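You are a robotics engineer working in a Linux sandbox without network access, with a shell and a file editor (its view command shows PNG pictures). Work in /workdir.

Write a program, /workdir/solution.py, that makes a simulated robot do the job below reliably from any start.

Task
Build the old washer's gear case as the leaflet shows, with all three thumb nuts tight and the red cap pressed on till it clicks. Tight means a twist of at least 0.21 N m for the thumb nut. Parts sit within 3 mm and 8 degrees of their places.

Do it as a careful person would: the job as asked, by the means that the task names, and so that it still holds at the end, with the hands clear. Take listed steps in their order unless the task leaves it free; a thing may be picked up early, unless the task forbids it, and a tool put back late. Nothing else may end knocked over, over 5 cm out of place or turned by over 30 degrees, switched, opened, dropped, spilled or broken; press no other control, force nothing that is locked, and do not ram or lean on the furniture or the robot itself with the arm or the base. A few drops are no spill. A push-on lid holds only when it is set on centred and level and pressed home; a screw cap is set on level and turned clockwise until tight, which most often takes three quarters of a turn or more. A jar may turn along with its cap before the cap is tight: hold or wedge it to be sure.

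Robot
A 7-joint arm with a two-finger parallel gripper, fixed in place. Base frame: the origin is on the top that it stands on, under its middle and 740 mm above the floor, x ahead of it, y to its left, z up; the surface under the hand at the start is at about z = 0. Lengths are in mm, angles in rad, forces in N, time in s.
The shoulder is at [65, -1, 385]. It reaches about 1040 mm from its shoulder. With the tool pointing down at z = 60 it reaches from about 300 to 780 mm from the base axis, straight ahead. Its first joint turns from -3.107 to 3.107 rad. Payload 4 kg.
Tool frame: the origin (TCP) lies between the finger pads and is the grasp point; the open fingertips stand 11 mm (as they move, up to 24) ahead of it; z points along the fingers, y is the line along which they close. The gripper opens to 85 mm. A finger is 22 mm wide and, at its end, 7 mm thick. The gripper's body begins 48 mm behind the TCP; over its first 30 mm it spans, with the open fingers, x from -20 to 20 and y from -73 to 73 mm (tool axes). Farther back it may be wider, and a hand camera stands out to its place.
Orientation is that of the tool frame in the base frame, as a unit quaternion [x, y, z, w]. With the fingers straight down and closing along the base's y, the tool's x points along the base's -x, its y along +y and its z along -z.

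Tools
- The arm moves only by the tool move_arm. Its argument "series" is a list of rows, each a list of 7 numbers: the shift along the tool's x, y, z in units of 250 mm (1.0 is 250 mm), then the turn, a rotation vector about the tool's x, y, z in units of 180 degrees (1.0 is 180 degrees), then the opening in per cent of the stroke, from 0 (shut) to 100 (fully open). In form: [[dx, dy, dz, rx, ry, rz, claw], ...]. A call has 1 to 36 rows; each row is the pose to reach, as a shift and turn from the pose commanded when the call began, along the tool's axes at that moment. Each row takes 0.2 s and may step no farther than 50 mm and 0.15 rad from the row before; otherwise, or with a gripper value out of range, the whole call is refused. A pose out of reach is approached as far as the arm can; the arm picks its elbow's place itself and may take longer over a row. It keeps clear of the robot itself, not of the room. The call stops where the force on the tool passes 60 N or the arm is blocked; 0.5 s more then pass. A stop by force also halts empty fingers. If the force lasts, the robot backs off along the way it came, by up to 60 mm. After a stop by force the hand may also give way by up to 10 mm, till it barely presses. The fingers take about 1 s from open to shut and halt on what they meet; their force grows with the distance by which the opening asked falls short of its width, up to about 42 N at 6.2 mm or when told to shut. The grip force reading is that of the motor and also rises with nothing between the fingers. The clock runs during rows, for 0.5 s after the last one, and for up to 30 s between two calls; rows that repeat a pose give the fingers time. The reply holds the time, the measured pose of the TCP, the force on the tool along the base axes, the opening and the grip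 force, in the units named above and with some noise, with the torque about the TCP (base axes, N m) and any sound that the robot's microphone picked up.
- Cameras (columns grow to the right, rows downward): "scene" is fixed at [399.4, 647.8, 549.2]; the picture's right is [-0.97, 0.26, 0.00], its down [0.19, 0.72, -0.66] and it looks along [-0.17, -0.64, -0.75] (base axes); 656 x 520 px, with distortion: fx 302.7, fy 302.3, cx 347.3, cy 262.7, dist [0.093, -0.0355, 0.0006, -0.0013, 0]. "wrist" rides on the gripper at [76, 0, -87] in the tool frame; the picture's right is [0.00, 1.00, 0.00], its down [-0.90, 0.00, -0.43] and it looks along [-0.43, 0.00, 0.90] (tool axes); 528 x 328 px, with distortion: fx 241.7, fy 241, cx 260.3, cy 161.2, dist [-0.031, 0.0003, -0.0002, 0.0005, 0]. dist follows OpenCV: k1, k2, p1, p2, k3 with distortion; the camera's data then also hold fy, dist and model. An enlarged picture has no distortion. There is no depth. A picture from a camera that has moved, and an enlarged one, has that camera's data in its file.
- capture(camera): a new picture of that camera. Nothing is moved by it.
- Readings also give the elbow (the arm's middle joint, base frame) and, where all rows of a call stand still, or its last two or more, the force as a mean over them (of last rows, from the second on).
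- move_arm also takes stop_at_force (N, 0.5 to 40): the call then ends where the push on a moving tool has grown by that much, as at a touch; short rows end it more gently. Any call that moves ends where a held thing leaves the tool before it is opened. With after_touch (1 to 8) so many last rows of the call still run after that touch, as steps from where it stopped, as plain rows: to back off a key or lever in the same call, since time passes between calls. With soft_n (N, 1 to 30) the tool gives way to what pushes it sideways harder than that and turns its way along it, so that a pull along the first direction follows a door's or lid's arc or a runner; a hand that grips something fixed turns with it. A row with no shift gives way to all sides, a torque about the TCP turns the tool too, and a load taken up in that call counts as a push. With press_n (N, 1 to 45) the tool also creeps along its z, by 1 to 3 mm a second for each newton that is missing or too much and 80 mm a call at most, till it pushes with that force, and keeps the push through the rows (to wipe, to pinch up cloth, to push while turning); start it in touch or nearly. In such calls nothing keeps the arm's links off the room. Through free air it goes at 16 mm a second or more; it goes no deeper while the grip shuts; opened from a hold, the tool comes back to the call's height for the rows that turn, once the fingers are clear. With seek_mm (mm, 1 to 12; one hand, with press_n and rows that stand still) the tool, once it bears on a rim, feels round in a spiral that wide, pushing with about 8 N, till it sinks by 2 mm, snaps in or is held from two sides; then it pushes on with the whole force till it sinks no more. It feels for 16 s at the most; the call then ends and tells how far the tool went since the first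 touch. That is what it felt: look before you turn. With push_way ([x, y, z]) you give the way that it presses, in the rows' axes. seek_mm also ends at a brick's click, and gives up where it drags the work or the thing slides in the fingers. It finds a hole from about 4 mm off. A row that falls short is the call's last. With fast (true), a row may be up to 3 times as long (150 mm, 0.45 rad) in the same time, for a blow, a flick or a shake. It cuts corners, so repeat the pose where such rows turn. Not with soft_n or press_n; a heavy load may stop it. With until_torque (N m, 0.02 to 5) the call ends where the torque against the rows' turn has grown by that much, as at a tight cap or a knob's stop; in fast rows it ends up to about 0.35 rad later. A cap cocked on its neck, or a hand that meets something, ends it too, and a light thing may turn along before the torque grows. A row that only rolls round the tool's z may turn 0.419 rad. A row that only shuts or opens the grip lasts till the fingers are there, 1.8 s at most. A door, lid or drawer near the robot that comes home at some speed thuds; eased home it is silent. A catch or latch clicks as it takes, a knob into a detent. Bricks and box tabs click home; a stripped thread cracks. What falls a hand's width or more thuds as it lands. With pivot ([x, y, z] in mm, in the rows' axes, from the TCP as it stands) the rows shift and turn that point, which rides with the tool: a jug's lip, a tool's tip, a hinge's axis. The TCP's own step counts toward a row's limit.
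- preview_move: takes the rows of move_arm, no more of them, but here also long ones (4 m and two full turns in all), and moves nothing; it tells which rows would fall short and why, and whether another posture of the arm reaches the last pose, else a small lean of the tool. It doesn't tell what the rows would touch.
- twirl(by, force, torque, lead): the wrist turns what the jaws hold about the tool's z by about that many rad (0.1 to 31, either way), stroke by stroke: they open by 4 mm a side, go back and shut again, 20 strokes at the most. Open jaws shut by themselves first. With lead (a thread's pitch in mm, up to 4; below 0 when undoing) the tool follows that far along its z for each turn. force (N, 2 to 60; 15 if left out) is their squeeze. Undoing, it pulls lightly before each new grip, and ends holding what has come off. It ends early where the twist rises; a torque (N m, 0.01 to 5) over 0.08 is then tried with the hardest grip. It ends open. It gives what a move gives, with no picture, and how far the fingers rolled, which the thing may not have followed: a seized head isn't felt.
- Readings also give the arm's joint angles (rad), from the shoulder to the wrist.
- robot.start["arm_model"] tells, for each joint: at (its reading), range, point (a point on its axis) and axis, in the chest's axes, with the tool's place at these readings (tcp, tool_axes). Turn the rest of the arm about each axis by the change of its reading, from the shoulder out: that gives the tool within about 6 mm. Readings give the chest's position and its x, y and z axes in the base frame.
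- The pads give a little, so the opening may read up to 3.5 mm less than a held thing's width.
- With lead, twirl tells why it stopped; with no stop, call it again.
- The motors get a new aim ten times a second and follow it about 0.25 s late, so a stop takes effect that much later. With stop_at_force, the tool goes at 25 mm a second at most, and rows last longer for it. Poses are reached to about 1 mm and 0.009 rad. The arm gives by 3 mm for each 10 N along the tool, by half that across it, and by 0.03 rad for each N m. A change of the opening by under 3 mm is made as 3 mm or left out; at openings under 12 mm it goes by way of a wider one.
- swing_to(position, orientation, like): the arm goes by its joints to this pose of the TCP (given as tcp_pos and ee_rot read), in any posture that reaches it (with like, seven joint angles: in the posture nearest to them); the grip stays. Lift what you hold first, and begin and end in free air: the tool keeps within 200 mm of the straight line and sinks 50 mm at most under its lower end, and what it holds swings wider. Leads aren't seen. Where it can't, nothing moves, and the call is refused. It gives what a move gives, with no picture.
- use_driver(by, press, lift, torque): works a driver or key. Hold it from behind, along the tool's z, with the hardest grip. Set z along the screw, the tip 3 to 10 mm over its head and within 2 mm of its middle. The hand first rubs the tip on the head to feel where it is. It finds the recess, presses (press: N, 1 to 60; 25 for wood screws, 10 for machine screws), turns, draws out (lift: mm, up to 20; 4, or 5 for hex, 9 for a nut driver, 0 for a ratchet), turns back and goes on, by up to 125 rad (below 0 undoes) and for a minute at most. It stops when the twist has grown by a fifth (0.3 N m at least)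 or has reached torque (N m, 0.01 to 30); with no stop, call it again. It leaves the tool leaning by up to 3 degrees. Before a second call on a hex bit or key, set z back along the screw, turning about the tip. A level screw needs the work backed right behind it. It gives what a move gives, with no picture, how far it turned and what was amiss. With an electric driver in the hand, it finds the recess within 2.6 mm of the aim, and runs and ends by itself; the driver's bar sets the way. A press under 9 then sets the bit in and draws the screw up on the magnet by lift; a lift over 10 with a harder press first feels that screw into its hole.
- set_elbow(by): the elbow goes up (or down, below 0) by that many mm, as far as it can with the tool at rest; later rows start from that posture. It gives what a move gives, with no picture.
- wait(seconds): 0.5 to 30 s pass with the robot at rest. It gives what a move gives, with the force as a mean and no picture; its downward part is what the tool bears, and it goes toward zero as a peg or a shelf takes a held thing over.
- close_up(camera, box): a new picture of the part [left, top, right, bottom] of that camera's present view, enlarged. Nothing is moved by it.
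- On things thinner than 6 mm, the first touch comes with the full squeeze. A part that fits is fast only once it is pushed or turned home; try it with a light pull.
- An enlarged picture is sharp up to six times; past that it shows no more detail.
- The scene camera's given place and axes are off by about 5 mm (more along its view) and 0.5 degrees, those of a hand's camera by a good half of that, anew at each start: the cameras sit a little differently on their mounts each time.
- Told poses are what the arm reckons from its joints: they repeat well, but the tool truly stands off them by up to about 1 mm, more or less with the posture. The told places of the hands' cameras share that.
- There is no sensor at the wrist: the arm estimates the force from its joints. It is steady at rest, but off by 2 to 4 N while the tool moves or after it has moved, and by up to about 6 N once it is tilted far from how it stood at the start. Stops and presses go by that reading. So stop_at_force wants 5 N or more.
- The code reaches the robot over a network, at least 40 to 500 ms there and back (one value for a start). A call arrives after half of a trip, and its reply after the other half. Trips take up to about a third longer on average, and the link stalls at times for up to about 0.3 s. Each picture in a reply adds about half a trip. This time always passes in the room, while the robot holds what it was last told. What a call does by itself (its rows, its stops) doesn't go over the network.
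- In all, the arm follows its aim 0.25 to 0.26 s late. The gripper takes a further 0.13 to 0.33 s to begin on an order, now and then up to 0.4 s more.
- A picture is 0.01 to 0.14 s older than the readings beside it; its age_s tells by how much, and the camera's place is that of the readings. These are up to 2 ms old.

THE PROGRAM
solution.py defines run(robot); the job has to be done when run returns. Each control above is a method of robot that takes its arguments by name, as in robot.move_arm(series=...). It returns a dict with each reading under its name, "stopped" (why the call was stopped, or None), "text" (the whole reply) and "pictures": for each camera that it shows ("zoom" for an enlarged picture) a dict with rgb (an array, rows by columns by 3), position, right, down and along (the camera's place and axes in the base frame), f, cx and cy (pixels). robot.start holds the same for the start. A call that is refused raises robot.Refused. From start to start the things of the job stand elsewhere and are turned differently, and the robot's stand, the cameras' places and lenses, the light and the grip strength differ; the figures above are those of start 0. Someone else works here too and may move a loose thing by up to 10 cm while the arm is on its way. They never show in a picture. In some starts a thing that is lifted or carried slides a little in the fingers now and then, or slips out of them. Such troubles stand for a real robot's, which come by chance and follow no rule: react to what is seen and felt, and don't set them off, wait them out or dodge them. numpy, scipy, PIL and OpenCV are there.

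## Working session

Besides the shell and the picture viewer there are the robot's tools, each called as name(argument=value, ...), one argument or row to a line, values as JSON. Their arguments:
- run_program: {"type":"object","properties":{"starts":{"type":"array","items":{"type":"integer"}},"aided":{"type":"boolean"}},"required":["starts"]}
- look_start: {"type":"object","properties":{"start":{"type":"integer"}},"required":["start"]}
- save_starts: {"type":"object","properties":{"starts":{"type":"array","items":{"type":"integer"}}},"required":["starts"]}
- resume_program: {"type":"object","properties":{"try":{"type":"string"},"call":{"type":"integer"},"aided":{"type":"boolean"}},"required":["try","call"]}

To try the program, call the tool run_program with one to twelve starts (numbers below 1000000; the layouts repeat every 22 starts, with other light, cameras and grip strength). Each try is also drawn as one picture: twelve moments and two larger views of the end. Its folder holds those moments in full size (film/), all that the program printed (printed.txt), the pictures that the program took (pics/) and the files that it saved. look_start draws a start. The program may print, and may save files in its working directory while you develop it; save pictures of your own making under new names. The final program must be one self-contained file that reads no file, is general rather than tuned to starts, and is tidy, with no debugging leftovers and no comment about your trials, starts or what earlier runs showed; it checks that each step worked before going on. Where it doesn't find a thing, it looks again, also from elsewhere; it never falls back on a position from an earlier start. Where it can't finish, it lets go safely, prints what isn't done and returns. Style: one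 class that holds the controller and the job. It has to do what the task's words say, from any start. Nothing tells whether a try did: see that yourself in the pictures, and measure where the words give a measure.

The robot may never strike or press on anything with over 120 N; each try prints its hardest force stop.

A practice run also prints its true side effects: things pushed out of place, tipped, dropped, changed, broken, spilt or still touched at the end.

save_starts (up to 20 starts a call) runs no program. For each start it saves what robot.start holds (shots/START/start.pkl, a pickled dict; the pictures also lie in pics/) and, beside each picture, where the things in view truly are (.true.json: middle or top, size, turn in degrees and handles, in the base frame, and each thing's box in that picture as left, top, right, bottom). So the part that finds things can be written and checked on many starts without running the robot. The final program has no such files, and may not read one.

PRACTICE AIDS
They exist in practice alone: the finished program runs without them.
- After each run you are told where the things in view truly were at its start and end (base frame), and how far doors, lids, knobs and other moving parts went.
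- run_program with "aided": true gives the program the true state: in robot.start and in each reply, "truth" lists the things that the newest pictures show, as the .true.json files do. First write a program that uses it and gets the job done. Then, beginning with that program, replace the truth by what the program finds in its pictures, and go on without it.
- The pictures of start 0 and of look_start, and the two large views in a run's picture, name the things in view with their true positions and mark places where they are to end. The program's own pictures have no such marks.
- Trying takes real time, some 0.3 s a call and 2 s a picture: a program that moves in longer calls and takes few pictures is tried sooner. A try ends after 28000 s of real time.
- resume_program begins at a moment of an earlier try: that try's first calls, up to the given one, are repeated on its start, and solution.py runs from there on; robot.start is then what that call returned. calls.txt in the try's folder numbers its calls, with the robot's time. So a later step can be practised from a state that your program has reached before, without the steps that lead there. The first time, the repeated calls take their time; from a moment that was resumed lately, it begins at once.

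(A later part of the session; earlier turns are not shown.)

```bash
cd /workdir; sed -n 520,1060p dev/main.py
```

```text
        """The cheapest of (cost, gap, one or more stances) choices, crowding included."""
        things = [surface(thing) for thing in self.others(skip)] + [self.backdrop]
        points, firsts = np.vstack(things), np.cumsum([0] + [len(some) for some in things[:-1]])
        best, least = None, np.inf
        for cost, gap, *stances in sorted(choices, key=lambda choice: choice[0]):
            if cost < least and all(self.reaches(stance + (0, 0, z, 0, 0))
                                    for stance in stances for z in (0, 80)):
                room = np.min([clearance(stance, gap, points) for stance in stances], axis=0)
                cost += ((7 - np.minimum.reduceat(room, firsts)).clip(0) ** 2).sum()
                cost += 250 * (room < 1).any() + 3 * (room < 1).sum()
                cost += 3000 * (room[firsts[-1]:] < 5).any()
                if cost < least:
                    best, least = (gap, *stances), cost
        if best is None:
            raise Setback('the place is out of reach')
        return best

    def yaws(self, span=90, step=7.5):
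        """(cost, yaw) for yaws round the one that keeps the camera on the mat's free side."""
        turns = np.radians(np.arange(-span, span + 1, step))
        return zip(4 * abs(turns), self.front + turns)

    # ------------------------------------------------------------------ seeing

    def look(self, points, margin):
        """An enlarged wrist picture of these points with a margin round them."""
        around = (np.reshape(points, (-1, 1, 3)) + margin * level(spaced(8))).reshape(-1, 3)
        local = apply(np.linalg.inv(self.tool @ self.eye @ self.mount), around)
        pixels = self.lens['f'] * local[:, :2] / local[:, 2:].clip(10)
        pixels += self.lens['cx'], self.lens['cy']
        full = np.array(self.lens['rgb'].shape[1::-1])
        low, high = pixels.min(0).clip(0, full), pixels.max(0).clip(0, full)
        size = full * np.clip(((high - low) / full).max(), 1 / 6, 1)
        corner = ((low + high - size) / 2).clip(0, full - size)
        box = [round(float(edge)) for edge in (*corner, *(corner + size))]
        reply = self.robot.close_up(camera='wrist', box=box)
        return self.make_view(reply['pictures']['zoom'], self.tool, self.gap)

    def make_view(self, picture, tool, gap):
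        """A picture with its camera's pose and a map of its edges' directions."""
        smooth = cv2.GaussianBlur(np.log(picture['rgb'].astype(np.float32) + 30), (0, 0), .8)
        slopes = [cv2.Sobel(smooth, cv2.CV_32F, *order, scale=.125) for order in ((1, 0), (0, 1))]
        tensor = ((slopes[0] + 1j * slopes[1]) ** 2).sum(2)
        power = np.abs(tensor).astype(np.float32)
        rows, columns = np.indices(power.shape)
        here, across = columns + 1j * rows, np.exp(.5j * np.angle(tensor))
        ridge = (power >= sample(power, here + across)) & (power > sample(power, here - across))
        noise = 12 * np.median(power) + 1e-5
        edges = ridge * tensor / (power + noise)
        told = camera_pose(picture)
        return SimpleNamespace(
            told=told, camera=told @ self.mount, f=picture['f'], tool=tool, gap=gap,
            centre=picture['cx'] + 1j * picture['cy'], slopes=slopes, noise=noise, maps={},
            edges=np.dstack([edges.real, edges.imag]).astype(np.float32),
            hues=hues(picture['rgb']), glare=(picture['rgb'].max(2) > 235).astype(np.float32))

    @staticmethod
    def project(view, points):
        local = (points - view.camera[:3, 3]) @ view.camera[:3, :3]
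        return view.centre + view.f * (local[..., 0] + 1j * local[..., 1]) / local[..., 2]

    def in_sight(self, view, name, pose, points):
        """Which of a part's own points are hidden neither by itself nor by the fingers."""
        rays = apply(np.linalg.inv(pose), view.camera[:3, 3]) - points
        rays /= np.linalg.norm(rays, axis=1, keepdims=True)
        way = points[:, None] + rays[:, None] * np.geomspace(.5, 90, 40)[:, None]
        hidden = within(name, way, .2)
        x, y, z = apply(np.linalg.inv(view.tool) @ pose, way).transpose(2, 0, 1)
        behind, aside = fingertip(view.gap) - z, abs(y) - view.gap / 2
        hidden |= (abs(x) < 12) & (behind > -1) & (aside > -.3) & (aside < 9 + .7 * behind)
        pixels = self.project(view, apply(pose, points))
        rows, columns = view.edges.shape[:2]
        return (~hidden.any(1) & (abs(pixels.real - columns / 2) < columns / 2 - 3)
                & (abs(pixels.imag - rows / 2) < rows / 2 - 3))

    def outline(self, view, name, pose):
        """Points, directions and weights of the edges that a part shows, in its own frame."""
        section, lying = KINDS[name].section, is_lying(pose)
        rims = [(UP * z, r, max(weight, .7 * lying)) for r, z, weight in section
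                if r and (weight or lying)]
        if name == 'cover':
            rims += [(ear, r, 1) for ear in ears() for r in EAR_RIMS]
        pieces = []
        for centre, r, weight in rims:
            angles = spaced(int(np.clip(4 * r, 28, 90)))
            pieces.append(np.c_[centre + r * level(angles), level(angles + np.pi / 2),
                                np.full(len(angles), weight)])
        eye = apply(np.linalg.inv(pose), view.camera[:3, 3])
        for (r, low, _), (r_above, high, _) in zip(section, section[1:]):
            if (abs(r - r_above) < (1 if lying else .1) and high > low + (4 if lying else 12)
                    and np.hypot(*eye[:2]) > 2 * r):
                grazing = np.arccos(r / np.hypot(*eye[:2])) * np.array([-1, 1])
                steps = (np.arange(low + 1, high - .9) if lying
                         else np.linspace(low + 2, high - 2, 12))
                pieces += [np.r_[r * side + UP * z, UP, 1 if lying else .5][None]
                           for side in level(np.arctan2(eye[1], eye[0]) + grazing) for z in steps]
        edge = np.vstack(pieces)
        edge = edge[self.in_sight(view, name, pose, edge[:, :3])]
        return edge[:, :3], edge[:, 3:6], edge[:, 6]

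    def normals(self, view, pose, points, directions):
        along = (self.project(view, apply(pose, points + .1 * directions))
                 - self.project(view, apply(pose, points)))
        return 1j * along / (abs(along) + 1e-9)

    def match(self, view, pose, outline, shifts, blur):
        """How well the picture's edges follow the outline (about 0 to 1) at each shift."""
        points, directions, weights = outline
        if not len(points) or not len(shifts):
            return np.zeros(len(shifts))
        blur = round(max(blur, 1.) * 4) / 4
        if blur not in view.maps:
            view.maps[blur] = cv2.GaussianBlur(view.edges, (0, 0), blur) * blur * 2.5
        wanted = self.normals(view, pose, points, directions) ** 2
        scores, enough = [], min(weights.sum() / 20, 1)
        if is_lying(pose):
            # All directions count alike, or any two parallel lines would pass for a pair of rims.
            weights = weights / (np.exp(1.5 * np.outer(wanted, wanted.conj()).real) @ weights)
        for some in np.array_split(shifts, len(shifts) // 2000 + 1):
            seen = sample(view.maps[blur], self.project(view, apply(pose, points) + some[:, None]))
            agree = (seen[..., 0] * wanted.real + seen[..., 1] * wanted.imag).clip(-.5, 1)
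            scores.append(enough * agree @ weights / weights.sum())
        return np.concatenate(scores)

    def fit(self, view, name, guesses, span, rise=0., axes=(), tries=5, doubt=0., colour=0.):
        """The pose that best explains the picture near one of the guesses, and its score.

        It may lie `span` to the side and `rise` higher or lower, and may turn about `axes`;
        each millimetre away from the first guess counts `doubt` against it, and filling a patch
        of the part's colour counts `colour` for it.
        """
        ray = top(Thing(name, guesses[0])) - view.camera[:3, 3]
        distance, ray = np.linalg.norm(ray), ray / ray[2]
        scale, leverage = view.f / distance, .6 * distance / max(radius(name), height(name) / 3)

        def rate(pose, shifts, blur):
            score = self.match(view, pose, self.outline(view, name, pose), shifts, blur)
            return score, colour and colour * np.subtract(*self.tint(view, name, pose, shifts))

        def peaks(poses, span, step, reach, count):
            lift = step * leverage
            lifts = np.arange(-int(reach / lift + .5), int(reach / lift + .5) + 1) * lift
            shifts = square(span, step)[:, :, None] + lifts[:, None] * ray
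            scores = [sum(rate(pose, shifts.reshape(-1, 3), .6 * step * scale)) for pose in poses]
            scores = np.reshape(scores, (-1, *shifts.shape[:3]))
            cells = np.argwhere(scores == maximum_filter(scores, 3))
            cells = cells[np.argsort(-scores[tuple(cells.T)])[:count]]
            return [frame(shifts[tuple(cell[1:])]) @ poses[cell[0]] for cell in cells]

        coarse, results = max(span / 7, .1), []
        starts = [(pose, coarse) for pose in peaks(guesses, span, coarse, rise, tries)]
        for pose, step in starts + [(guesses[0], .6)] * (doubt > 0):
            while step * scale > 1.2:
                pose, = peaks([pose], 1.5 * step, step / 3, min(rise, 1.5 * step * leverage), 1)
                step /= 3
            pose = self.polish(view, name, pose, [ray * rise], axes)
            (score,), tint = rate(pose, STILL, 1)
            strayed = np.linalg.norm((pose - guesses[0])[:3, 3])
            results.append((score + tint - doubt * strayed, pose, score))
        return max(results, key=lambda result: result[0])[1:]

    def polish(self, view, name, pose, slides, axes):
        """Move the outline onto the nearest edges, to a fraction of a pixel."""
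        points, directions, weights = self.outline(view, name, pose)
        if len(points) < 10:
            return pose
        slides = np.vstack([np.eye(3)[:2] * 10, slides])
        turns = np.reshape(axes, (-1, 3))
        pivot, ticks = top(Thing(name, pose)), np.arange(-3, 3.1, .5)

        def moved(x):
            return frame(x[:3] @ slides) @ turned(pose, x[3:] @ turns, pivot)

        x = np.zeros(3 + len(turns))
        for _ in range(3):
            across = self.normals(view, moved(x), points, directions)[:, None]
            start = self.project(view, apply(moved(x), points))
            line = start[:, None] + across * ticks
            slope = (sample(view.slopes[0], line) * across.real[..., None]
                     + sample(view.slopes[1], line) * across.imag[..., None])
            power = (slope ** 2).sum(2)
            peaks = (power[:, 1:-1] >= power[:, :-2]) & (power[:, 1:-1] > power[:, 2:])
            peak = (peaks * power[:, 1:-1] * np.exp(-.4 * ticks[1:-1] ** 2)).argmax(1) + 1
            before, at, after = (np.sqrt(power[np.arange(len(peak)), peak + k]) for k in (-1, 0, 1))
            fraction = .5 * (before - after) / np.minimum(before - 2 * at + after, -1e-9)
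            found = start + across[:, 0] * (ticks[peak] + .5 * fraction.clip(-1, 1))
            trust = np.sqrt(weights * peaks.any(1) * at ** 2 / (at ** 2 + view.noise))

            def misses(x):
                off = (self.project(view, apply(moved(x), points)) - found) * across[:, 0].conj()
                return np.r_[trust * off.real, x]

            x = least_squares(misses, x, loss='cauchy', f_scale=.5, max_nfev=8).x
        return moved(x)

    def coloured(self, view, name):
        """A map of where the view shows a part's colour."""
        if name not in view.maps:
            view.maps[name] = np.float32(is_colour(view.hues - self.cast, KINDS[name].colour))
        return view.maps[name]

    def tint(self, view, name, pose, shifts=STILL):
        """At each shift, the shares of a part's surface and of a rim round it in its colour."""
        corners, spokes = np.array(KINDS[name].section)[:, :2], level(spaced(24))
        eye = apply(np.linalg.inv(pose), view.camera[:3, 3])
        points, areas = [], []
        for (start, end), share in product(zip(corners, corners[1:]), (.25, .75)):
            (r, z), (dr, dz) = start + share * (end - start), end - start
            points.append(r * spokes + UP * z)
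            areas.append(r * ((dz * spokes - dr * UP) @ eye).clip(0))
        points, areas = np.vstack(points), np.concatenate(areas)
        points, areas = points[areas > 0], areas[areas > 0]
        areas = areas * self.in_sight(view, name, pose, points)
        rim = np.vstack([(r + 2.5) * spokes + UP * (z + 4 * z / height(name) - 2)
                         for r, z in corners])
        body = self.project(view, apply(pose, rim))
        hull = cv2.convexHull(np.float32([body.real, body.imag]).T, returnPoints=False).ravel()
        rim = np.vstack(np.linspace(rim[hull], rim[np.roll(hull, 1)], 4)[1:3])
        lengths = np.tile(abs(body[hull] - body[np.roll(hull, 1)]), 2)
        on, around = (self.project(view, apply(pose, some) + shifts[:, None])
                      for some in (points, rim))
        inside = sample(self.coloured(view, name), on)
        outside = 1 - sample(1 - self.coloured(view, name), around)
        telling = np.maximum(inside, 1 - sample(view.glare, on))
        return inside @ areas / (telling @ areas + 1e-6), outside @ lengths / lengths.sum()

    def judge(self, view, name, pose, score):
        """A fitted part as a Thing, with how like it looks in outline and colour together."""
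        (inside,), (outside,) = self.tint(view, name, pose)
        return Thing(name, pose, score * (1 + inside - outside) / 2 * (inside > .25))

    def fit_tilted(self, view, name, guesses, span, rise):
        """Like fit, for a part whose axis may point anywhere near that of a guess.

        Unless it is free to `rise`, it rests on the mat.
        """
        pose, score = self.fit(view, name, guesses, span, rise, tries=2, colour=.4)
        for step in (.14, .07, .03):
            guesses = [turned(pose, pose[:3, :3] @ turn, middle(Thing(name, pose)))
                       for turn in square(step, step).reshape(-1, 3)]
            guesses = [self.grounded(view, Thing(name, guess), 0 if rise else np.inf).pose
                       for guess in guesses]
            pose, score = self.fit(view, name, guesses, 3, min(rise, 3), .1 * pose[:3, :2].T, 1)
        return pose, score

    def grounded(self, view, thing, limit):
        """The thing slid along the line of sight onto the mat, unless it is `limit` above it."""
        lift = surface(thing)[:, 2].min() - self.floor
        return self.nearer(view, thing, -lift * (lift < limit))

    @staticmethod
    def nearer(view, thing, rise):
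        """The thing slid toward the camera till it is this much higher."""
        ray = middle(thing) - view.camera[:3, 3]
        return thing._replace(pose=frame(ray * rise / ray[2]) @ thing.pose)

    def settled(self, view, thing, doubt, others):
        """The thing on the mat or on what lies under it; None if that is over `doubt` away."""
< truncated lines 259-270 >
...pot, span, fallen=False):
        """Parts of this kind that may stand round the spot or, if fallen, lie there anyhow."""
        poses = [resting(name, turn, spot) for turn in (attitudes(name) if fallen else [0 * UP])]
        shifts = square(span, 2.5)
        scale = view.f / np.linalg.norm(spot - view.camera[:3, 3])
        coloured = cv2.blur(self.coloured(view, name), (int(2 * radius(name) * scale) + 1,) * 2)
        likely = sample(coloured, self.project(view, shifts + middle(Thing(name, poses[0])))) > .12
        scores = np.zeros((len(poses), *likely.shape))
        for pose, layer in zip(poses, scores):
            points, directions, weights = self.outline(view, name, pose)
            crisp = np.flatnonzero(weights > (.1 if fallen else .5))[::2]
            outline = points[crisp], directions[crisp], weights[crisp]
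            layer[likely] = self.match(view, pose, outline, shifts[likely], 1.5 * scale)
        best, count, leads = scores.max(0), 7 if radius(name) < 20 else 2, []
        peaks = np.argwhere((best == maximum_filter(best, 5)) & (best > .16))
        known = self.project(view, self.look_alikes())
        for row, column in sorted(peaks, key=lambda peak: -best[tuple(peak)])[:12 * count]:
            nearby = scores[:, max(row - 1, 0):row + 2, max(column - 1, 0):column + 2].max((1, 2))
            guesses = [frame(shifts[row, column]) @ poses[k] for k in np.argsort(-nearby)[:12]]
            guess = self.judge(view, name, guesses[0], best[row, column])
            is_known = (abs(known - self.project(view, middle(guess))) < 8 * scale).any()
            if guess.likeness and not (fallen and is_known):
                leads.append((guess.likeness, guesses))
        found = []
        for _, guesses in sorted(leads, key=lambda lead: -lead[0])[:count]:
            if name == 'cover':
                guesses = [guesses[0] @ frame(turn=UP * a) for a in np.arange(0, 2.09, .07)]
            if fallen:
                fitted = self.fit_tilted(view, name, guesses, 4, 12 * (spot[2] > self.floor))
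            else:
                fitted = self.fit(view, name, guesses, 3, 15 * (name == 'base'), tries=1)
            found.append(self.judge(view, name, *fitted))
        return found

    def look_alikes(self):
        """The places of known things that might be taken for a fallen part."""
        places = list(self.refuted)
        for thing in self.built + self.loose:
            if thing.name in PARTS and thing.name != 'ring':
                places.append(middle(thing))
            if thing.name == 'cover':
                places.extend(apply(thing.pose, ears()))
        return np.reshape(places, (-1, 3))

    # ------------------------------------------------------------------ finding things

    def find_mat(self):
        """Find the green mat that the job is laid out on, in the scene camera's picture."""
        picture, cells = self.robot.start['pictures']['scene'], square(1000, 8)
        toward = np.sign(np.cross(self.goal[:3], picture['position'])[2])
        for swing in (.4 * toward, .4 * toward, None):
            local = apply(np.linalg.inv(camera_pose(picture)), cells)
            rays = (local[..., 0] + 1j * local[..., 1]) / local[..., 2].clip(1)
            spread = abs(rays) ** 2
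            rays *= 1 + picture['dist'][0] * spread + picture['dist'][1] * spread ** 2
            colours = hues(picture['rgb'])
            green = is_colour(colours, GREEN) & (colours[..., :2].sum(2) < -.21)
            pixels = picture['f'] * rays + picture['cx'] + 1j * picture['cy']
            mask = sample(green.astype(np.uint8), pixels) * (spread < 2.5)
            mask = cv2.morphologyEx(mask, cv2.MORPH_OPEN, np.ones((3, 3)))
            mask = cv2.morphologyEx(mask, cv2.MORPH_CLOSE, np.ones((9, 9)))
            _, labels, stats, _ = cv2.connectedComponentsWithStats(mask)
            areas = stats[1:, cv2.CC_STAT_AREA] * 8 ** 2
            if areas.max(initial=0) > 250 ** 2:
                break
            if swing is None:
                raise RuntimeError('the mat was not found')
            aside = apply(frame(turn=UP * swing), self.goal[:3])
            self.move(np.r_[aside, self.goal[3] + swing, 0])
            picture = self.robot.capture(camera='scene')['pictures']['scene']
        mat = cells[labels == areas.argmax() + 1, :2]
        centre, size, degrees = cv2.minAreaRect(mat.astype(np.float32))
        across = np.radians(degrees) + np.pi / 2 * (size[0] > size[1])
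        self.front = wrapped(across, np.arctan2(centre[1], centre[0]), np.pi)
        self.mat, self.mat_size = frame((*centre, 0), UP * self.front), np.sort(size)
        behind, along = np.mgrid[0:300:20, -500:500:20].reshape(2, -1)
        self.backdrop = apply(self.mat, np.c_[-min(size) / 2 - behind, along, 1.2 * behind])
        self.aloft = self.backdrop[:, 2].max() + 25

    def tiles(self, margin):
        """Spots whose pictures together cover the mat and a margin round it."""
        extent = self.mat_size + 2 * margin
        rows, columns = (((np.arange(n) + .5) / n - .5) * length for length, n
                         in zip(extent, np.ceil(extent / (320, 290)).astype(int)))
        spots = [apply(self.mat, (x, y, 0)) for y in columns for x in rows]
        first, last = (np.linalg.norm(spots[k] - self.tool[:3, 3]) for k in (0, -1))
        return spots[::-1] if last < first else spots

    def overview(self, spot, turn=0., above=285.):
        """A picture from high up of the mat round the spot."""
        spot, yaw = np.r_[spot[:2], self.floor], self.front + turn
        stance = np.r_[spot + 20 * level(yaw) + above * UP, yaw, 0]
        for _ in range(40):
            if not self.reaches(stance):
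                out = (stance[:3] - self.shoulder)[:2]
                stance[:2] += 10 * out / np.linalg.norm(out) * np.sign(400 - np.linalg.norm(out))
        self.opening = STROKE
        self.travel(stance)
        return self.look(spot, above / 1.9)

    def take_stock(self, view, spot):
        """Enter the upright parts that the view shows round the spot, in place of those known."""
        spot = np.r_[spot[:2], self.floor]
        self.loose = [thing for thing in self.loose if np.linalg.norm(middle(thing) - spot) > 130]
        wanted = [name for name in PARTS if self.count(name, self.built) < COUNTS[name]]
        self.enter([thing for name in wanted for thing in self.candidates(view, name, spot, 175)])

    def enter(self, found):
        """Add to the loose parts; where two claim the same room, keep the likelier one."""
        found, self.loose = [thing for thing in found if thing] + self.loose, []
        for thing in sorted(found, key=lambda thing: -thing.likeness - radius(thing.name) / 150):
            if thing.likeness > .27 and self.missing(thing.name) and self.has_room(thing):
                self.loose.append(thing)

    def forget(self, thing):
        """Strike a part from the loose ones; a search for it would begin where it was."""
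        self.loose = [other for other in self.loose if other is not thing]
        self.last_seen = middle(thing)

    def off_mat(self, points):
        """How far points lie beyond the mat's edge; below zero, within it."""
        return (abs(apply(np.linalg.inv(self.mat), points)[..., :2]) - self.mat_size / 2).max(-1)

    def has_room(self, thing):
        """Whether the thing can be where it seems to be: by the mat, and where nothing else is."""
        place = middle(thing)
        fitted = [middle(other) for other in self.built if other.name == thing.name]
        return (self.off_mat(place) < 60
                and all(np.linalg.norm(place - spot) > 6 for spot in self.refuted)
                and all(np.linalg.norm((place - spot)[:2]) > 10 for spot in fitted)
                and fits_among(thing, self.built + self.loose))

    def is_borne(self, thing):
        """Whether the mat or some known thing lies close enough under the thing to bear it."""
        return surface(thing)[:, 2].min() < self.floor + 24 or any(
            overlap(Thing(thing.name, over(thing, -drop)), other)
            for drop in (8, 16, 24) for other in self.built + self.loose)

    def missing(self, name):
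        """How many parts of this kind are neither built in nor known to lie somewhere."""
        return COUNTS[name] - self.count(name, self.built + self.loose)

    @staticmethod
    def count(name, things):
        return sum(thing.name == name for thing in things)

    def survey(self):
        """Find the base, measure it, and list the parts."""
        self.find_mat()
        for margin in (0, 0, 40):
            try:
                self.move(np.r_[self.goal[:2], self.aloft, self.goal[3:]],
                          np.r_[self.mat[:2, 3], self.aloft, self.front, 0])
                self.raise_elbow()
                views = [(self.overview(spot), spot) for spot in self.tiles(margin)]
                found = [thing for (view, spot), z in product(views, (0, 10, 20))
                         for thing in self.candidates(view, 'base', spot + UP * z, 175)
                         if thing.likeness > .3]
                if not found:
                    raise Setback('it was not found')
                self.measure_base(max(found, key=lambda thing: thing.likeness).pose[:3, 3])
                break
            except Setback as setback:
                print(f'base: {setback}')
                self.untwist()
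        else:
            raise RuntimeError('the base could not be measured')
        for view, spot in views:
            view.camera = view.told @ self.mount
            self.take_stock(view, spot)

    @staticmethod
    def pegs(layout):
        """Post, pins and studs for a layout (x, y, z of the base, pins' and studs' heading)."""
        plate = layout[:3] + UP * PLATE
        pins = plate + PIN_CIRCLE * level(spaced(4, layout[3]))
        studs = plate + STUD_CIRCLE * level(spaced(3, layout[4]))
        return [Thing(name, frame(foot)) for name, feet
                in (('post', [plate]), ('pin', pins), ('stud', studs)) for foot in feet]

    def heading(self, view, name, plate, circle, count):
        """The turn of a circle of equal pegs round the base's middle."""
        pose, nearby = frame(plate), square(4, .8).reshape(-1, 3)
        points, directions, weights = self.outline(view, name, pose)
        crisp, angles = weights == 1, spaced(180)
        shifts = (circle * level(angles)[:, None] + nearby).reshape(-1, 3)
        outline = points[crisp], directions[crisp], weights[crisp]
        scores = self.match(view, pose, outline, shifts, 1)
        return angles[scores.reshape(count, 180 // count, -1).max(2).sum(0).argmax()]

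    def measure_base(self, foot):
        """Measure the base's pegs and the camera's seat together, from views and one touch."""
        views = []
        for aside, above, turn in ((70, 190, 0), (0, 135, -1.57), (0, 135, 0), (0, 135, 1.57)):
            place = foot + aside * level(self.front + np.pi / 2) + above * UP
            self.move(np.r_[place, self.front + turn, 0])
            views.append(self.look(foot + UP * np.array([[PLATE], [75]]), STUD_CIRCLE + 12))
        foot = self.fit(views[2], 'base', [frame(foot)], 10, rise=12)[0][:3, 3]
        layout = np.r_[foot, self.heading(views[2], 'pin', foot + UP * PLATE, PIN_CIRCLE, 4),
                       self.heading(views[2], 'stud', foot + UP * PLATE, STUD_CIRCLE, 3)]
        layout = self.adjust(views, layout, 8, 20)
        grey = self.project(views[2], foot + UP * PLATE + 47 * level(spaced(40)))
        self.cast[:2] = np.median(sample(views[2].hues, grey[None])[0, :, :2], axis=0)
        post = top(self.pegs(layout)[0])
        self.opening = 0
        between_pins = wrapped(layout[3] + np.pi / 4, self.front, np.pi / 2)
        self.move(np.r_[post[:2], self.goal[2], between_pins, 0])
        self.rise_to(post[2] + 16 + fingertip(0))
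        layout[2] += self.touch(post[2] - 16 + fingertip(0)) - post[2]
        self.rise_to(foot[2] + 135)
        layout = self.adjust(views, self.adjust(views, layout, 6, .05), 2, .05)
        self.floor = layout[2]
        self.built = [Thing('base', frame(layout[:3], UP * layout[4]))] + self.pegs(layout)

    def adjust(self, views, layout, span, height_doubt):
        """Fit the layout and the camera's seat to where the pegs' tops appear in the views."""
        sightings = []
        for view in views:
            for index, peg in enumerate(self.pegs(layout)):
                pose, score = self.fit(view, peg.name, [peg.pose], span, tries=1)
                if score > .3:
                    seen = self.project(view, top(Thing(peg.name, pose)))
                    sightings.append((view, index, seen))
        if len(sightings) < 14:
            raise Setback('its pins were not seen well enough')

        def misses(x):
            self.mount = frame(x[5:8], x[8:])
            tops = [top(peg) for peg in self.pegs(x[:5])]
            for view in views:
                view.camera = view.told @ self.mount
            off = np.array([self.project(view, tops[k]) - seen for view, k, seen in sightings])
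            return np.r_[off.real, off.imag, (x[2] - layout[2]) / height_doubt,
                         x[5:8] / 10, x[8:] / .016]

        best = least_squares(misses, np.r_[layout, np.zeros(6)], loss='soft_l1', f_scale=.4,
                             x_scale=[1, 1, 1, .02, .02, 1, 1, 1, .01, .01, .01]).x
        misses(best)
        return best[:5]

    def search(self, name):
        """Look for a missing part where it was last seen, then all over the mat.

        A doubtful find counts only if the whole round shows nothing better.
        """
        if self.searches == len(ASPECTS):
            raise RuntimeError(f'a {name} was not found')
        turn, finds = ASPECTS[self.searches], []
        looks = [(self.last_seen, turn, 285.), (self.last_seen, turn - 1.1, 200.),
                 (middle(self.built[0]), turn + 1.1, 200.)]
        looks += [(spot, turn, 285.) for spot in self.tiles(80 * max(turn, 0))]
        for spot, turn, above in looks:
            try:
                self.regroup()
                spot, view = np.r_[spot[:2], self.floor], self.overview(spot, turn, above)
                if above > 250:
                    self.take_stock(view, spot)
                if not self.missing(name):
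                    return
                for seen in filter(None, map(self.locate, self.leads(view, name, spot, above))):
                    finds.append(seen)
                    if seen.likeness > .34 and self.has_room(seen):
                        return self.enter([seen])
            except Setback as setback:
                print(f'While looking for the {name}: {setback}')
            if above < 250:
                self.refuted = []
        self.enter(finds)
        if self.missing(name):
            self.searches, self.offered = self.searches + 1, True
            raise Setback('it was not found')
```

```bash
cd /workdir; sed -n 1060,1614p dev/main.py
```

```text
    def leads(self, view, name, spot, above):
        """The three likeliest ways in which a part may have fallen, in a view round the spot."""
        base = self.built[0].pose[:3, 3]
        found = self.candidates(view, name, spot, .6 * above, fallen=True)
        for z in (25, 58) if np.linalg.norm(spot - base) < 200 else ():
            found += self.candidates(view, name, base + UP * z, 85, fallen=True)
        found = [self.settled(view, thing, 20, self.others(None))
                 for thing in found if thing.likeness > .16]
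        found = sorted(filter(None, found), key=lambda thing: -thing.likeness)
        return islice(filter(self.is_borne, filter(self.has_room, found)), 3)

    def locate(self, thing):
        """Look closely at a loose part and return it as it is seen now, or None."""
        name, (x, y, z) = thing.name, middle(thing)
        self.opening = min(2 * radius(name), KINDS[name].width + 12) + 6
        z += 20 if thing.pose[2, 2] > .9 else 55 + height(name) / 2
        hover = [(cost + 60 * lean, np.r_[x, y, z, yaw + ASPECTS[self.searches], lean])
                 for cost, yaw in self.yaws() for lean in np.arange(6) * .07]
        self.travel(min((choice for choice in hover if self.reaches(choice[1] + (0, 0, 90, 0, 0))),
                        key=lambda choice: choice[0], default=hover[72])[1])
        seen = self.recognise(self.look(surface(thing), 12), thing)
        if not seen or seen.likeness < .36:
            # In a wider picture the gears' teeth blur into the circles that are looked for.
            wider = self.recognise(self.look(middle(thing), 100), thing)
            if wider and wider.likeness > (seen.likeness + .15 if seen else .36):
                seen = wider
        if not seen:
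            self.refuted.append(middle(thing))
        return seen

    def recognise(self, view, thing):
        """The part that a close view shows near the thing's place, if any."""
        name = thing.name
        spins = np.radians([0, -2, 2, -4, 4, -6, 6]) if name == 'cover' else [0]
        guesses = [thing.pose @ frame(turn=UP * spin) for spin in spins]
        pose, score = self.fit(view, name, guesses, 11, 12, [.1 * UP] * (name == 'cover'))
        fits = [(pose, score)]
        if not is_upright(thing) or score < .42:
            anyhow = [frame(middle(thing), turn) @ frame(-UP * height(name) / 2)
                      for turn in attitudes(name) if radius(name) < 30]
            raised = surface(thing)[:, 2].min() > self.floor + 3.5
            fits += [self.fit_tilted(view, name, some, 11, rise)
                     for some, rise in ((guesses, 16), (guesses, 0), (anyhow, 3 * raised)) if some]
        fits = [self.judge(view, name, *fitted) for fitted in fits]
        fits = [self.settled(view, fit, 6, self.others(thing))
                for fit in fits if fit.likeness > .29]
        return max(filter(None, fits), default=None,
                   key=lambda fit: fit.likeness + .04 * is_upright(fit))

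    # ------------------------------------------------------------------ handling parts

    def grasps(self, thing):
        """(cost, gap, stance) for the ways in which the fingers can close on a part."""
        kind, axis = KINDS[thing.name], thing.pose[:3, 2]
        standing = radius(thing.name) > 30 or not is_lying(thing.pose)
        places, ground = waists(thing.name), surface(thing)[:, 2].min()
        for (cost, yaw), lean in product(self.yaws(210), np.arange(LEANS[0], LEANS[1], .07)):
            across, ahead = level(yaw + np.pi / 2), np.sin(lean) * level(yaw) - np.cos(lean) * UP
            slant = wrapped(lean + np.arctan2(axis @ level(yaw), axis[2]))
            cost, ways = cost + 100 * abs(axis @ across), []
            if abs(axis @ across) > .2:
                continue
            if standing and abs(slant) < .4:
                tips = top(thing) + (thing.name == 'ring') * RING_WALL * across
                tips += level(yaw) * np.tan(slant) * kind.depth / 2
                tips -= axis * (kind.depth - 8 * abs(slant))
                ways.append((60 * max(slant, -2 * slant) + 100 * (slant < -.15), tips, kind.width))
            elif not standing:
                cost += 120 * abs(slant - np.clip(slant, *LEANS)) + 20 * abs(lean)
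                within_reach = places if abs(slant) < 1.7 else places[:1]
                for (z, width), depth in product(within_reach, (7, 3)):
                    tips = apply(thing.pose, UP * z) + depth * ahead
                    tips[2] = max(tips[2], ground + 1.5 + 11 * abs(np.sin(lean)))
                    awkward = abs(z - (height(thing.name) - 10)) + 70 * (self.off_mat(tips) > 0)
                    ways.append((awkward - 3 * depth, tips, width))
            for (awkward, tips, width), margin in product(ways, (10, 5)):
                stance = np.r_[tips - ahead * fingertip(min(width, STROKE)), yaw, lean]
                cost_in_all = cost + awkward + 30 * self.tries_at(stance) + 8 * (10 - margin)
                if width + margin < STROKE:
                    yield cost_in_all, width + margin, stance

    def tries_at(self, stance):
        """How often the present part has been gripped or pushed in much this stance."""
        return sum((abs(stance - other) < (20, 20, 20, .4, .2)).all() for other in self.tried)

    def pick(self, name):
        """Take the part of this kind that lies nearest to the base."""
        if self.missing(name):
            self.search(name)
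        thing = min((thing for thing in self.loose if thing.name == name),
                    key=lambda thing: np.linalg.norm(middle(thing) - middle(self.built[0])))
        seen = self.locate(thing)
        self.forget(thing)
        if not seen:
            raise Setback('it is no longer where it was')
        self.loose.append(seen)
        if self.fumbles == 2:
            self.fumbles = 0
            try:
                self.shove(seen)
            finally:
                self.forget(seen)
            raise Setback('it had to be pushed to where there is more room')
        self.fumbles += 1
        opening, stance = self.roomiest(self.grasps(seen), seen)
        self.opening = opening
        self.tried.append(stance)
        self.travel(stance)
        self.move(stance, step=5, guard=10)
        if self.tool[2, 3] > stance[2] + 2.5:
            raise Setback('the fingers met something beside it')
        self.grip(0)
        if self.gap < 3:
            if seen.likeness < .36 or self.fumbles > 1:
                self.refuted.append(middle(seen))
            self.forget(seen)
            raise Setback('the fingers closed on nothing')
        if not KINDS[name].width - 3.5 < self.gap < opening - 2:
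            raise Setback('the fingers did not close on it')
        self.forget(seen)
        pose = np.linalg.inv(self.tool) @ seen.pose
        squaring = np.cross(pose[:3, 2], pose[:3, 2] * (1, 0, 1))
        pose = turned(pose, squaring, UP * fingertip(self.gap))
        pose[1, 3] = RING_WALL * (name == 'ring')
        self.held, self.snapped, self.fumbles, self.searches = Thing(name, pose), False, 0, 0

    def pushes(self, thing):
        """(cost, gap, first and last stance) for the ways in which shut fingers can shift a part.

        They push it from behind or, where there is no room for that, draw it along by its top.
        """
        points, centre = surface(thing), middle(thing)
        low, high = points[:, 2].min(), points[:, 2].max()
        crown, outward = points[points[:, 2] > high - 1.5].mean(0), centre - middle(self.built[0])
        near = [other for other in self.others(thing)
                if np.linalg.norm(middle(other) - centre) < radius(other.name) + 90]
        for heading in spaced(16):
            way = level(heading)
            stuck = sum(overlap(Thing(thing.name, frame(way * length + 3 * UP) @ thing.pose), other)
                        for length in (7, 14, 21, 28, 45) for other in near)
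            cost = 40 * stuck - 15 * way @ outward / np.linalg.norm(outward)
            cost += 2 * max(self.off_mat(centre + 45 * way), 0)
            rear = centre + way * ((points - centre) @ way).min()
            for yaw in wrapped(heading + spaced(4)[:2], self.front, np.pi):
                for more, place, z in ((0, rear, low + 4), (15, rear, min(high - 4, low + 16)),
                                       (120, crown, high)):
                    first = np.r_[place[:2], z + fingertip(0), yaw, 0]
                    while place is rear and clearance(first, 0, points).min() < 3:
                        first[:3] -= way
                    last = first + np.r_[30 * way, 0, 0]
                    yield cost + more + 30 * self.tries_at(last), 0, first, last

    def shove(self, thing):
        """Shift a part that is hemmed in toward more room."""
        gap, first, last = self.roomiest(self.pushes(thing), thing)
        self.tried.append(last)
        self.travel(first)
        self.grip(gap)
        on_top = first[2] - fingertip(gap) > surface(thing)[:, 2].max() - 1
        if self.rise_to(first[2] - 6 * on_top, step=5, guard=8):
            self.rise_to(self.goal[2] - 3, free=False)
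        self.move(np.r_[last[:2], self.goal[2:]], step=4, guard=12)

    def in_hand(self):
        """The held part in the base frame."""
        return Thing(self.held.name, self.tool @ self.held.pose)

    def foot(self):
        return self.in_hand().pose[:3, 3]

    def slant(self):
        """The lean of the hand in which the held part is upright."""
        return np.arctan2(self.held.pose[0, 2], -self.held.pose[2, 2])

    def stance_for(self, foot, yaw):
        """The stance in which the held part stands upright with its foot at this point."""
        stance = np.r_[0, 0, 0, yaw, self.slant()]
        stance[:3] = foot - (tool_pose(stance) @ self.held.pose)[:3, 3]
        return stance

    def measure_held(self, view):
        """Measure how the part sits between the fingers; False if it is not seen there."""
        name, expected = self.in_hand()[:2]
        forward, across = self.tool[:3, :2].T
        tips = apply(self.tool, UP * (fingertip(self.gap) - 3))
        axes = [.1 * across] + {'cover': [.1 * UP], 'ring': [.1 * forward]}.get(name, [])
        droops = np.arange(0, .2, .025) if name == 'ring' else [0]
        guesses = [turned(expected, forward * droop, tips) for droop in droops]
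        pose, score = self.fit(view, name, guesses, 6, 6, axes, doubt=.015)
        swung = self.swung(view, pose) if name == 'sun' else None
        if swung is not None:
            pose, score = swung, 1
        elif score < .5:
            guesses = [turned(expected, across * a, tips) for a in np.arange(-12, 13) * .04]
            other, better = self.fit(view, name, guesses, 12, 12, axes)
            if better > score + .07:
                pose, score = other, better
        if score > .25:
            self.held = Thing(name, np.linalg.inv(self.tool) @ pose)
        return score > .25

    def swung(self, view, pose):
        """The sun's pose, swung about its tip onto its gear; None if no gear is seen there.

        The teeth hide the gear's rim from `fit`, but the smooth face ends sharply at their roots.
        """
        (r, z, _), tip = KINDS['sun'].section[2], top(Thing('sun', pose))
        circles = np.multiply.outer(r + np.array([-1.45, -.45, .55]), level(spaced(200))) + UP * z

        def sharpness(swing):
            brightness = sample(view.hues, self.project(view, apply(swing, circles)))[..., 2]
            on_face, at_roots = abs(np.diff(brightness, axis=0)).clip(0, .15).mean(1)
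            return at_roots - on_face

        turns = product(np.arange(-.021, .022, .003), np.arange(-.36, .36, .003))
        best = max((turned(pose, view.tool[:3, :2] @ turn, tip) for turn in turns), key=sharpness)
        return best if sharpness(best) > .05 else None

    def let_go(self):
        """Let go of the held part and rise clear of it."""
        part = self.in_hand()
        self.release()
        self.held, self.last_seen = None, middle(part)
        self.rise_to(max(surface(part)[:, 2].max() + 36, self.clear_height(self.goal)))
        return part

    def set_down(self):
        """Put the held part on a free spot of the mat, as upright as the hand's lean allows."""
        self.regroup()
        if not self.held:
            return
        self.measure_held(self.look(surface(self.in_hand()), 12))
        name, lean = self.held.name, np.clip(self.slant(), *LEANS)
        may_topple = abs(self.slant() - lean) > .25
        needed = max(radius(name), height(name) * may_topple)
        spots = apply(self.mat, square(self.mat_size[1] / 2, 30).reshape(-1, 3))
        spots = spots[self.off_mat(spots) < -needed - 10]
        taken = np.vstack([surface(thing) for thing in self.built + self.loose])[::3, :2]
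        rooms = [np.linalg.norm(taken - spot[:2], axis=1).min() - needed for spot in spots]
        costs = 3 * (45 - np.array(rooms)).clip(0)
        costs += np.linalg.norm(spots - self.tool[:3, 3], axis=1) / 20
        choices = []
        for cost, yaw in self.yaws(180, 15):
            part = Thing(name, tool_pose(np.r_[0, 0, 0, yaw, lean]) @ self.held.pose)
            offset = np.r_[-middle(part)[:2], self.floor - surface(part)[:, 2].min()]
            stances = [np.r_[spot + offset, yaw, lean] for spot in spots]
            choices += [(cost + more + 30 * self.tries_at(stance), self.gap + 6, stance)
                        for more, stance in zip(costs, stances)]
        _, stance = self.roomiest(choices)
        self.tried.append(stance)
        self.travel(stance)
        self.move(stance - (0, 0, 2, 0, 0), step=5, guard=8)
        pose, self.offered = self.let_go().pose, False
        standing = frame(pose[:3, 3], UP * np.arctan2(pose[1, 0], pose[0, 0]))
        self.loose.append(Thing(name, pose if may_topple else standing))

    def yaw_for(self, seat):
        """The yaw in which to put the held part on its seat."""
        if self.held.name == 'cover':
            ear = (tool_pose(self.stance_for(seat[:3, 3], 0)) @ self.held.pose)[:3, 0]
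            turn = np.arctan2(seat[1, 0], seat[0, 0]) - np.arctan2(ear[1], ear[0])
            return wrapped(turn, self.front, 2 * np.pi / 3)
        _, stance = self.roomiest((cost, self.gap + 6, self.stance_for(seat[:3, 3], yaw))
                                  for cost, yaw in self.yaws())
        return stance[3]

    def sight(self, seat, peg, entry):
        """Bring the held part over its peg and measure both; the seat follows the peg."""
        name, target = self.held.name, np.r_[seat[:2, 3], entry]
        stance = self.stance_for(target + 14 * UP, self.yaw_for(seat))
        if radius(name) < 30:
            lift = max(self.clear_height(stance) - stance[2], 0)
            ray = (tool_pose(stance) @ self.eye)[:3, 3] + lift * UP - target
            hidden = radius(name) + 9 - (lift + 14) * .8 * np.hypot(*ray[:2]) / ray[2]
            stance[:3] -= level(stance[3]) * max(hidden, 0)
        self.travel(stance)
        view = self.look(np.vstack([surface(self.in_hand()), target + 9 * level(spaced(4))]), 6)
        if not self.measure_held(view):
            self.set_down()
            raise Setback('it was not seen in the hand')
        if radius(name) < 30:
            tip = TIPS[peg.name]
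            expected = frame((*target[:2], top(peg)[2] - height(tip)))
            pose, score = self.fit(view, tip, [expected], 5, doubt=.02)
            for known in [seat] + [thing.pose for thing in self.built]:
                known[:2, 3] += (pose[:2, 3] - target[:2]) * (score > .4)

    def start_on(self, target, yaw):
        """Lower the held part onto a peg's top; True if it has begun to slip over it."""
        near = self.stance_for(target + 7 * UP, yaw)
        self.move(np.r_[near[:2], self.goal[2], near[3:]])
        if self.move(near, step=5, guard=10):
            return False
        self.move(near - (0, 0, 5, 0, 0))
        self.move(self.stance_for(target - 4.5 * UP, yaw), step=3, free=False)
        return self.foot()[2] < target[2] - 1.2

    def slide_down(self, seat, yaw):
        """Lower the held part toward its seat, giving way to the peg; True if it got there."""
        for _ in range(6):
            before = self.foot()
            self.move(self.stance_for(np.r_[before[:2], seat[2, 3] - 2], yaw), step=4, guard=12)
            if self.foot()[2] < seat[2, 3] + 1.5:
                return True
            if self.held.name == 'planet':
                # A planet that has caught on its bush comes free with a twist under a light push.
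                deeper = self.foot() - 4.5 * UP
                self.move(*(self.stance_for(deeper, yaw + turn) for turn in (0, .25, -.25, 0)),
                          step=4, free=False)
            if self.foot()[2] > before[2] - .3:
                break
        return False

    def put_on(self, seat, peg, entry):
        """Put the held part on its peg, as far down as it goes in the fingers, and let go."""
        name = self.held.name
        for nudge in NUDGES:
            self.sight(seat, peg, entry)
            if not -.3 < self.slant() < .5:
                break
            yaw, self.offered = self.yaw_for(seat) if name == 'cover' else self.goal[3], True
            if not self.start_on(apply(frame((*seat[:2, 3], entry), UP * yaw), (*nudge, 0)), yaw):
                continue
            if name in PRESS_FITS:
                deeper = np.r_[self.foot()[:2], entry - 11]
                self.move(self.stance_for(deeper, yaw), step=3, free=False)
            elif not self.slide_down(seat, yaw):
                # Lifting a planet that has jammed would pull its bush off the pin.
                if radius(name) > 30 or entry - self.foot()[2] < (1.8 if name == 'planet' else 3):
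                    continue
            self.let_go()
            return
        self.set_down()
        raise Setback('it would not go on')

    def height_on(self, name, seat, entry):
        """How high over its seat a part sits on its peg, or None if it is not seen there."""
        upright = [frame(UP * z) @ seat for z in np.arange(0, entry - seat[2, 3] + 3, 3)]
        cocked = [pose @ frame(turn=turn)
                  for pose in upright for turn in square(.08, .08).reshape(-1, 3)]
        for yaw in (self.goal[3], self.front + (1 if self.goal[3] < self.front else -1)):
            self.travel(np.r_[seat[:2, 3], entry + height(name) + 36, yaw, 0])
            view = self.look([seat[:3, 3], top(Thing(name, upright[-1]))], radius(name) + 4)
            for guesses in (upright, cocked):
                pose, score = self.fit(view, name, guesses, 2, 2, np.eye(3)[:2] * .1)
                (inside,), _ = self.tint(view, name, pose)
                needed = np.clip(.65 - .5 * inside, .38 if name == 'ring' else .3, .5)
                if name == 'sun':
                    # By its outline alone, a bush in line with the bare post passes for its tip.
                    pose = self.swung(view, pose)
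                if score > needed and pose is not None and np.linalg.norm((pose - seat)[:2, 3]) < 4:
                    return (pose - seat)[2, 3] + radius(name) * max(np.hypot(*pose[:2, 2]) - .06, 0)
        return None

    def poise(self, point, gap, above, skip=None):
        """Hold the fingertips a little over a point; the TCP's height if they rest on it."""
        home = point + UP * fingertip(gap)
        stances = [(cost, np.r_[home, yaw, 0]) for cost, yaw in self.yaws()]
        _, stance = self.roomiest(((cost + 9 * self.tries_at(stance), gap + 6, stance)
                                   for cost, stance in stances), skip)
        self.tried.append(stance)
        self.travel(stance + (0, 0, above + 12, 0, 0))
        self.grip(gap)
        self.rise_to(home[2] + above + 3)
        return home[2]

    def press(self, thing, above):
        """Push a part home with the fingertips; True if it went home.

        A press fit is pushed harder by steps, a loose one only lightly: if it has caught, it
        would give with a jerk, and it comes free when the push is taken off.
        """
        home = self.poise(top(thing), 0 if thing.name in ('cap', 'sun', 'bush') else 15, above)
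        done, before = False, home + max(above, 2)
        limit = 23 if thing.name in PRESS_FITS else min(6 + len(self.tried), 16)
        for beyond in np.minimum((8, 11, 16, 20, 23, 23), limit):
            deepest = self.goal[2] - 3 if before < home + 1.5 else -np.inf
            self.rise_to(max(max(before, home) - beyond, deepest), step=4, free=False)
            reached = self.tool[2, 3]
            stands = max(before - .4, home - 3) < reached < home + 1.5
            done = self.snapped if thing.name == 'cap' else stands
            if done:
                break
            before = reached
        self.release()
        self.withdraw()
        return done

    def feel(self, nut):
        """How high over its seat a nut stands on its stud."""
        above = self.touch(self.poise(top(nut), 15, 12) - 3) - top(nut)[2]
        self.rise_to(self.tool[2, 3] + 10)
        return above

    def twist(self, steps):
        """The mean torque against some small clockwise steps of the hand."""
        readings = []
        for _ in range(steps):
            self.roll(.05)
            readings.append(self.torque)
        return np.mean(readings)

    def screw(self, nut, above, angle, gauge=False):
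        """Turn a nut clockwise, stroke by stroke, from where `feel` left the hand.

        A nut that is tight slips in the fingers; with `gauge`, tell the twist that this takes.
        """
        kind, strokes = KINDS['nut'], int(angle / 4.6) + 1
        home, swing = top(nut) + UP * (fingertip(kind.width) - kind.depth), angle / strokes
        first, twist = self.azimuth(home) + swing / 2, None
        self.grip(kind.width + 9)
        for stroke in range(strokes):
            self.roll(self.goal[3] - first)
            gauging = gauge and stroke == strokes - 1
            idle = self.twist(10) if gauging else 0
            self.move(np.r_[home + UP * above, first, 0])
            self.grip(0)
            if abs(self.gap - kind.width) > 3.5:
                raise Setback('the fingers did not close on it')
            sink = min(PITCH * swing / (2 * np.pi), max(above, 0))
            self.roll(swing, sink + .5, until_torque=2.5 * TIGHT)
            above -= sink
            twist = self.twist(7) - idle if gauging else None
            self.grip(kind.width + 9)
        self.withdraw()
        return twist

    def regroup(self):
        """After a setback: note whether the part is still held, and rise clear."""
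        if self.held:
            self.grip(0)
            if self.gap < 5:
                self.held, self.last_seen = None, self.tool[:3, 3]
        if not self.held and self.gap > max(self.opening + 3, 5):
            self.grip(self.gap + 8)
        if self.strained:
            self.untwist()
        self.withdraw()

    # ------------------------------------------------------------------ the job

    def install(self, name, seat, peg, entry=None):
        """Put one part in its place and make sure that it sits there."""
        entry = top(peg)[2] if entry is None else entry
        self.tried, self.refuted, self.last_seen = [], [], seat[:3, 3]
        self.searches, self.offered, forced = 0, False, False
        for _ in range(30):
            try:
                self.regroup()
                let_go = self.offered and not self.held
                above = self.height_on(name, seat, entry) if let_go else None
                if above is None or (name == 'ring' and above > 2):
                    self.offered = forced = False
                    if not self.held:
                        self.pick(name)
                    if not -.3 < self.slant() < .5 or self.gap > KINDS[name].width + 3.5:
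                        self.set_down()
                    else:
                        self.put_on(seat, peg, entry)
                elif above > SLACK.get(name, 2.4 if forced else -9 if name in PRESS_FITS else 1.6):
                    forced = self.press(Thing(name, seat), above)
                else:
                    self.built.append(Thing(name, seat))
                    return self.built[-1]
            except Setback as setback:
                print(f'{name}: {setback}')
        raise RuntimeError(f'the {name} could not be fitted')

    def run_down(self, nut):
        """Screw a nut down to just short of the cover."""
        for _ in range(8):
            try:
                self.regroup()
                self.tried, above = [], self.feel(nut)
                if above < 1:
                    return
                self.screw(nut, above, 2 * np.pi * (above - .6) / PITCH)
            except Setback as setback:
                print(f'nut: {setback}')
        raise RuntimeError('a nut does not run down its stud')

    def tighten(self, nut, gauge):
        """Turn a nut till it sits on the cover and, with `gauge`, is felt to be tight."""
        twist = None
        for _ in range(5):
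            try:
                self.regroup()
                self.tried, above = [], self.feel(nut)
                if above < .6 and twist is not None and twist > TIGHT:
                    return True
                twist = self.screw(nut, above, 2 * np.pi * max(above, 0) / PITCH + 2.5, gauge)
                if not gauge:
                    return False
            except Setback as setback:
                print(f'nut: {setback}')
        return False

    def fasten(self, nuts):
        """Tighten the nuts evenly: one that is tight long before the others cocks the cover."""
        for nut in nuts:
            self.run_down(nut)
        for nut in nuts:
            self.tighten(nut, gauge=False)
        self.doubts += ['a nut was not felt to be tight'
                        for nut in nuts if not self.tighten(nut, gauge=True)]

    def build(self):
        """The leaflet's steps, in their order."""
        self.survey()
        base, post, *pegs = self.built
        self.install('bearing', over(post, 0), post)
        bushes = [self.install('bush', over(pin, 0), pin) for pin in pegs[:4]]
        for bush in bushes:
            self.install('planet', over(bush, 10), bush)
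        gear_tops = over(post, height('bearing') + GEAR)[2, 3]
        sun = self.install('sun', over(post, height('bearing')), post, gear_tops - 1.5)
        self.install('bearing', over(sun, GEAR), sun)
        ring = self.install('ring', over(base, PLATE), None, gear_tops)
        cover = self.install('cover', over(ring, height('ring')), sun)
        self.fasten([self.install('nut', over(stud, height('ring') + EAR_TOP), stud)
                     for stud in pegs[4:]])
        seal = self.install('seal', over(cover, height('cover')), sun)
        pulley = self.install('pulley', over(seal, height('seal')), sun)
        self.install('cap', over(pulley, height('pulley')), sun)

    def finish(self):
        """Put down whatever is still held and take the hand well clear."""
        for last_resort in (False, False, True):
            try:
                self.regroup()
                if self.held and last_resort:
                    self.rise_to(self.floor, step=5, guard=8)
                    self.let_go()
                elif self.held:
                    self.set_down()
                self.rise_to(max(self.goal[2], self.floor + 220))
                return
            except (Setback, self.robot.Refused) as trouble:
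                print(f'While withdrawing: {trouble}')

    def run(self):
        try:
            self.build()
            print(f'The gear case is built, but {self.doubts[0]}.' if self.doubts else
                  'The gear case is built: the thumb nuts are tight and the cap has clicked.')
        except Exception as trouble:
            left = {name: COUNTS[name] - self.count(name, self.built) for name in PARTS}
            listed = ', '.join(f'{count} {name}' for name, count in left.items() if count)
            print(f'Not finished: {trouble}. Still to be fitted: {listed}.')
        self.finish()


def run(robot):
    Builder(robot).run()
```

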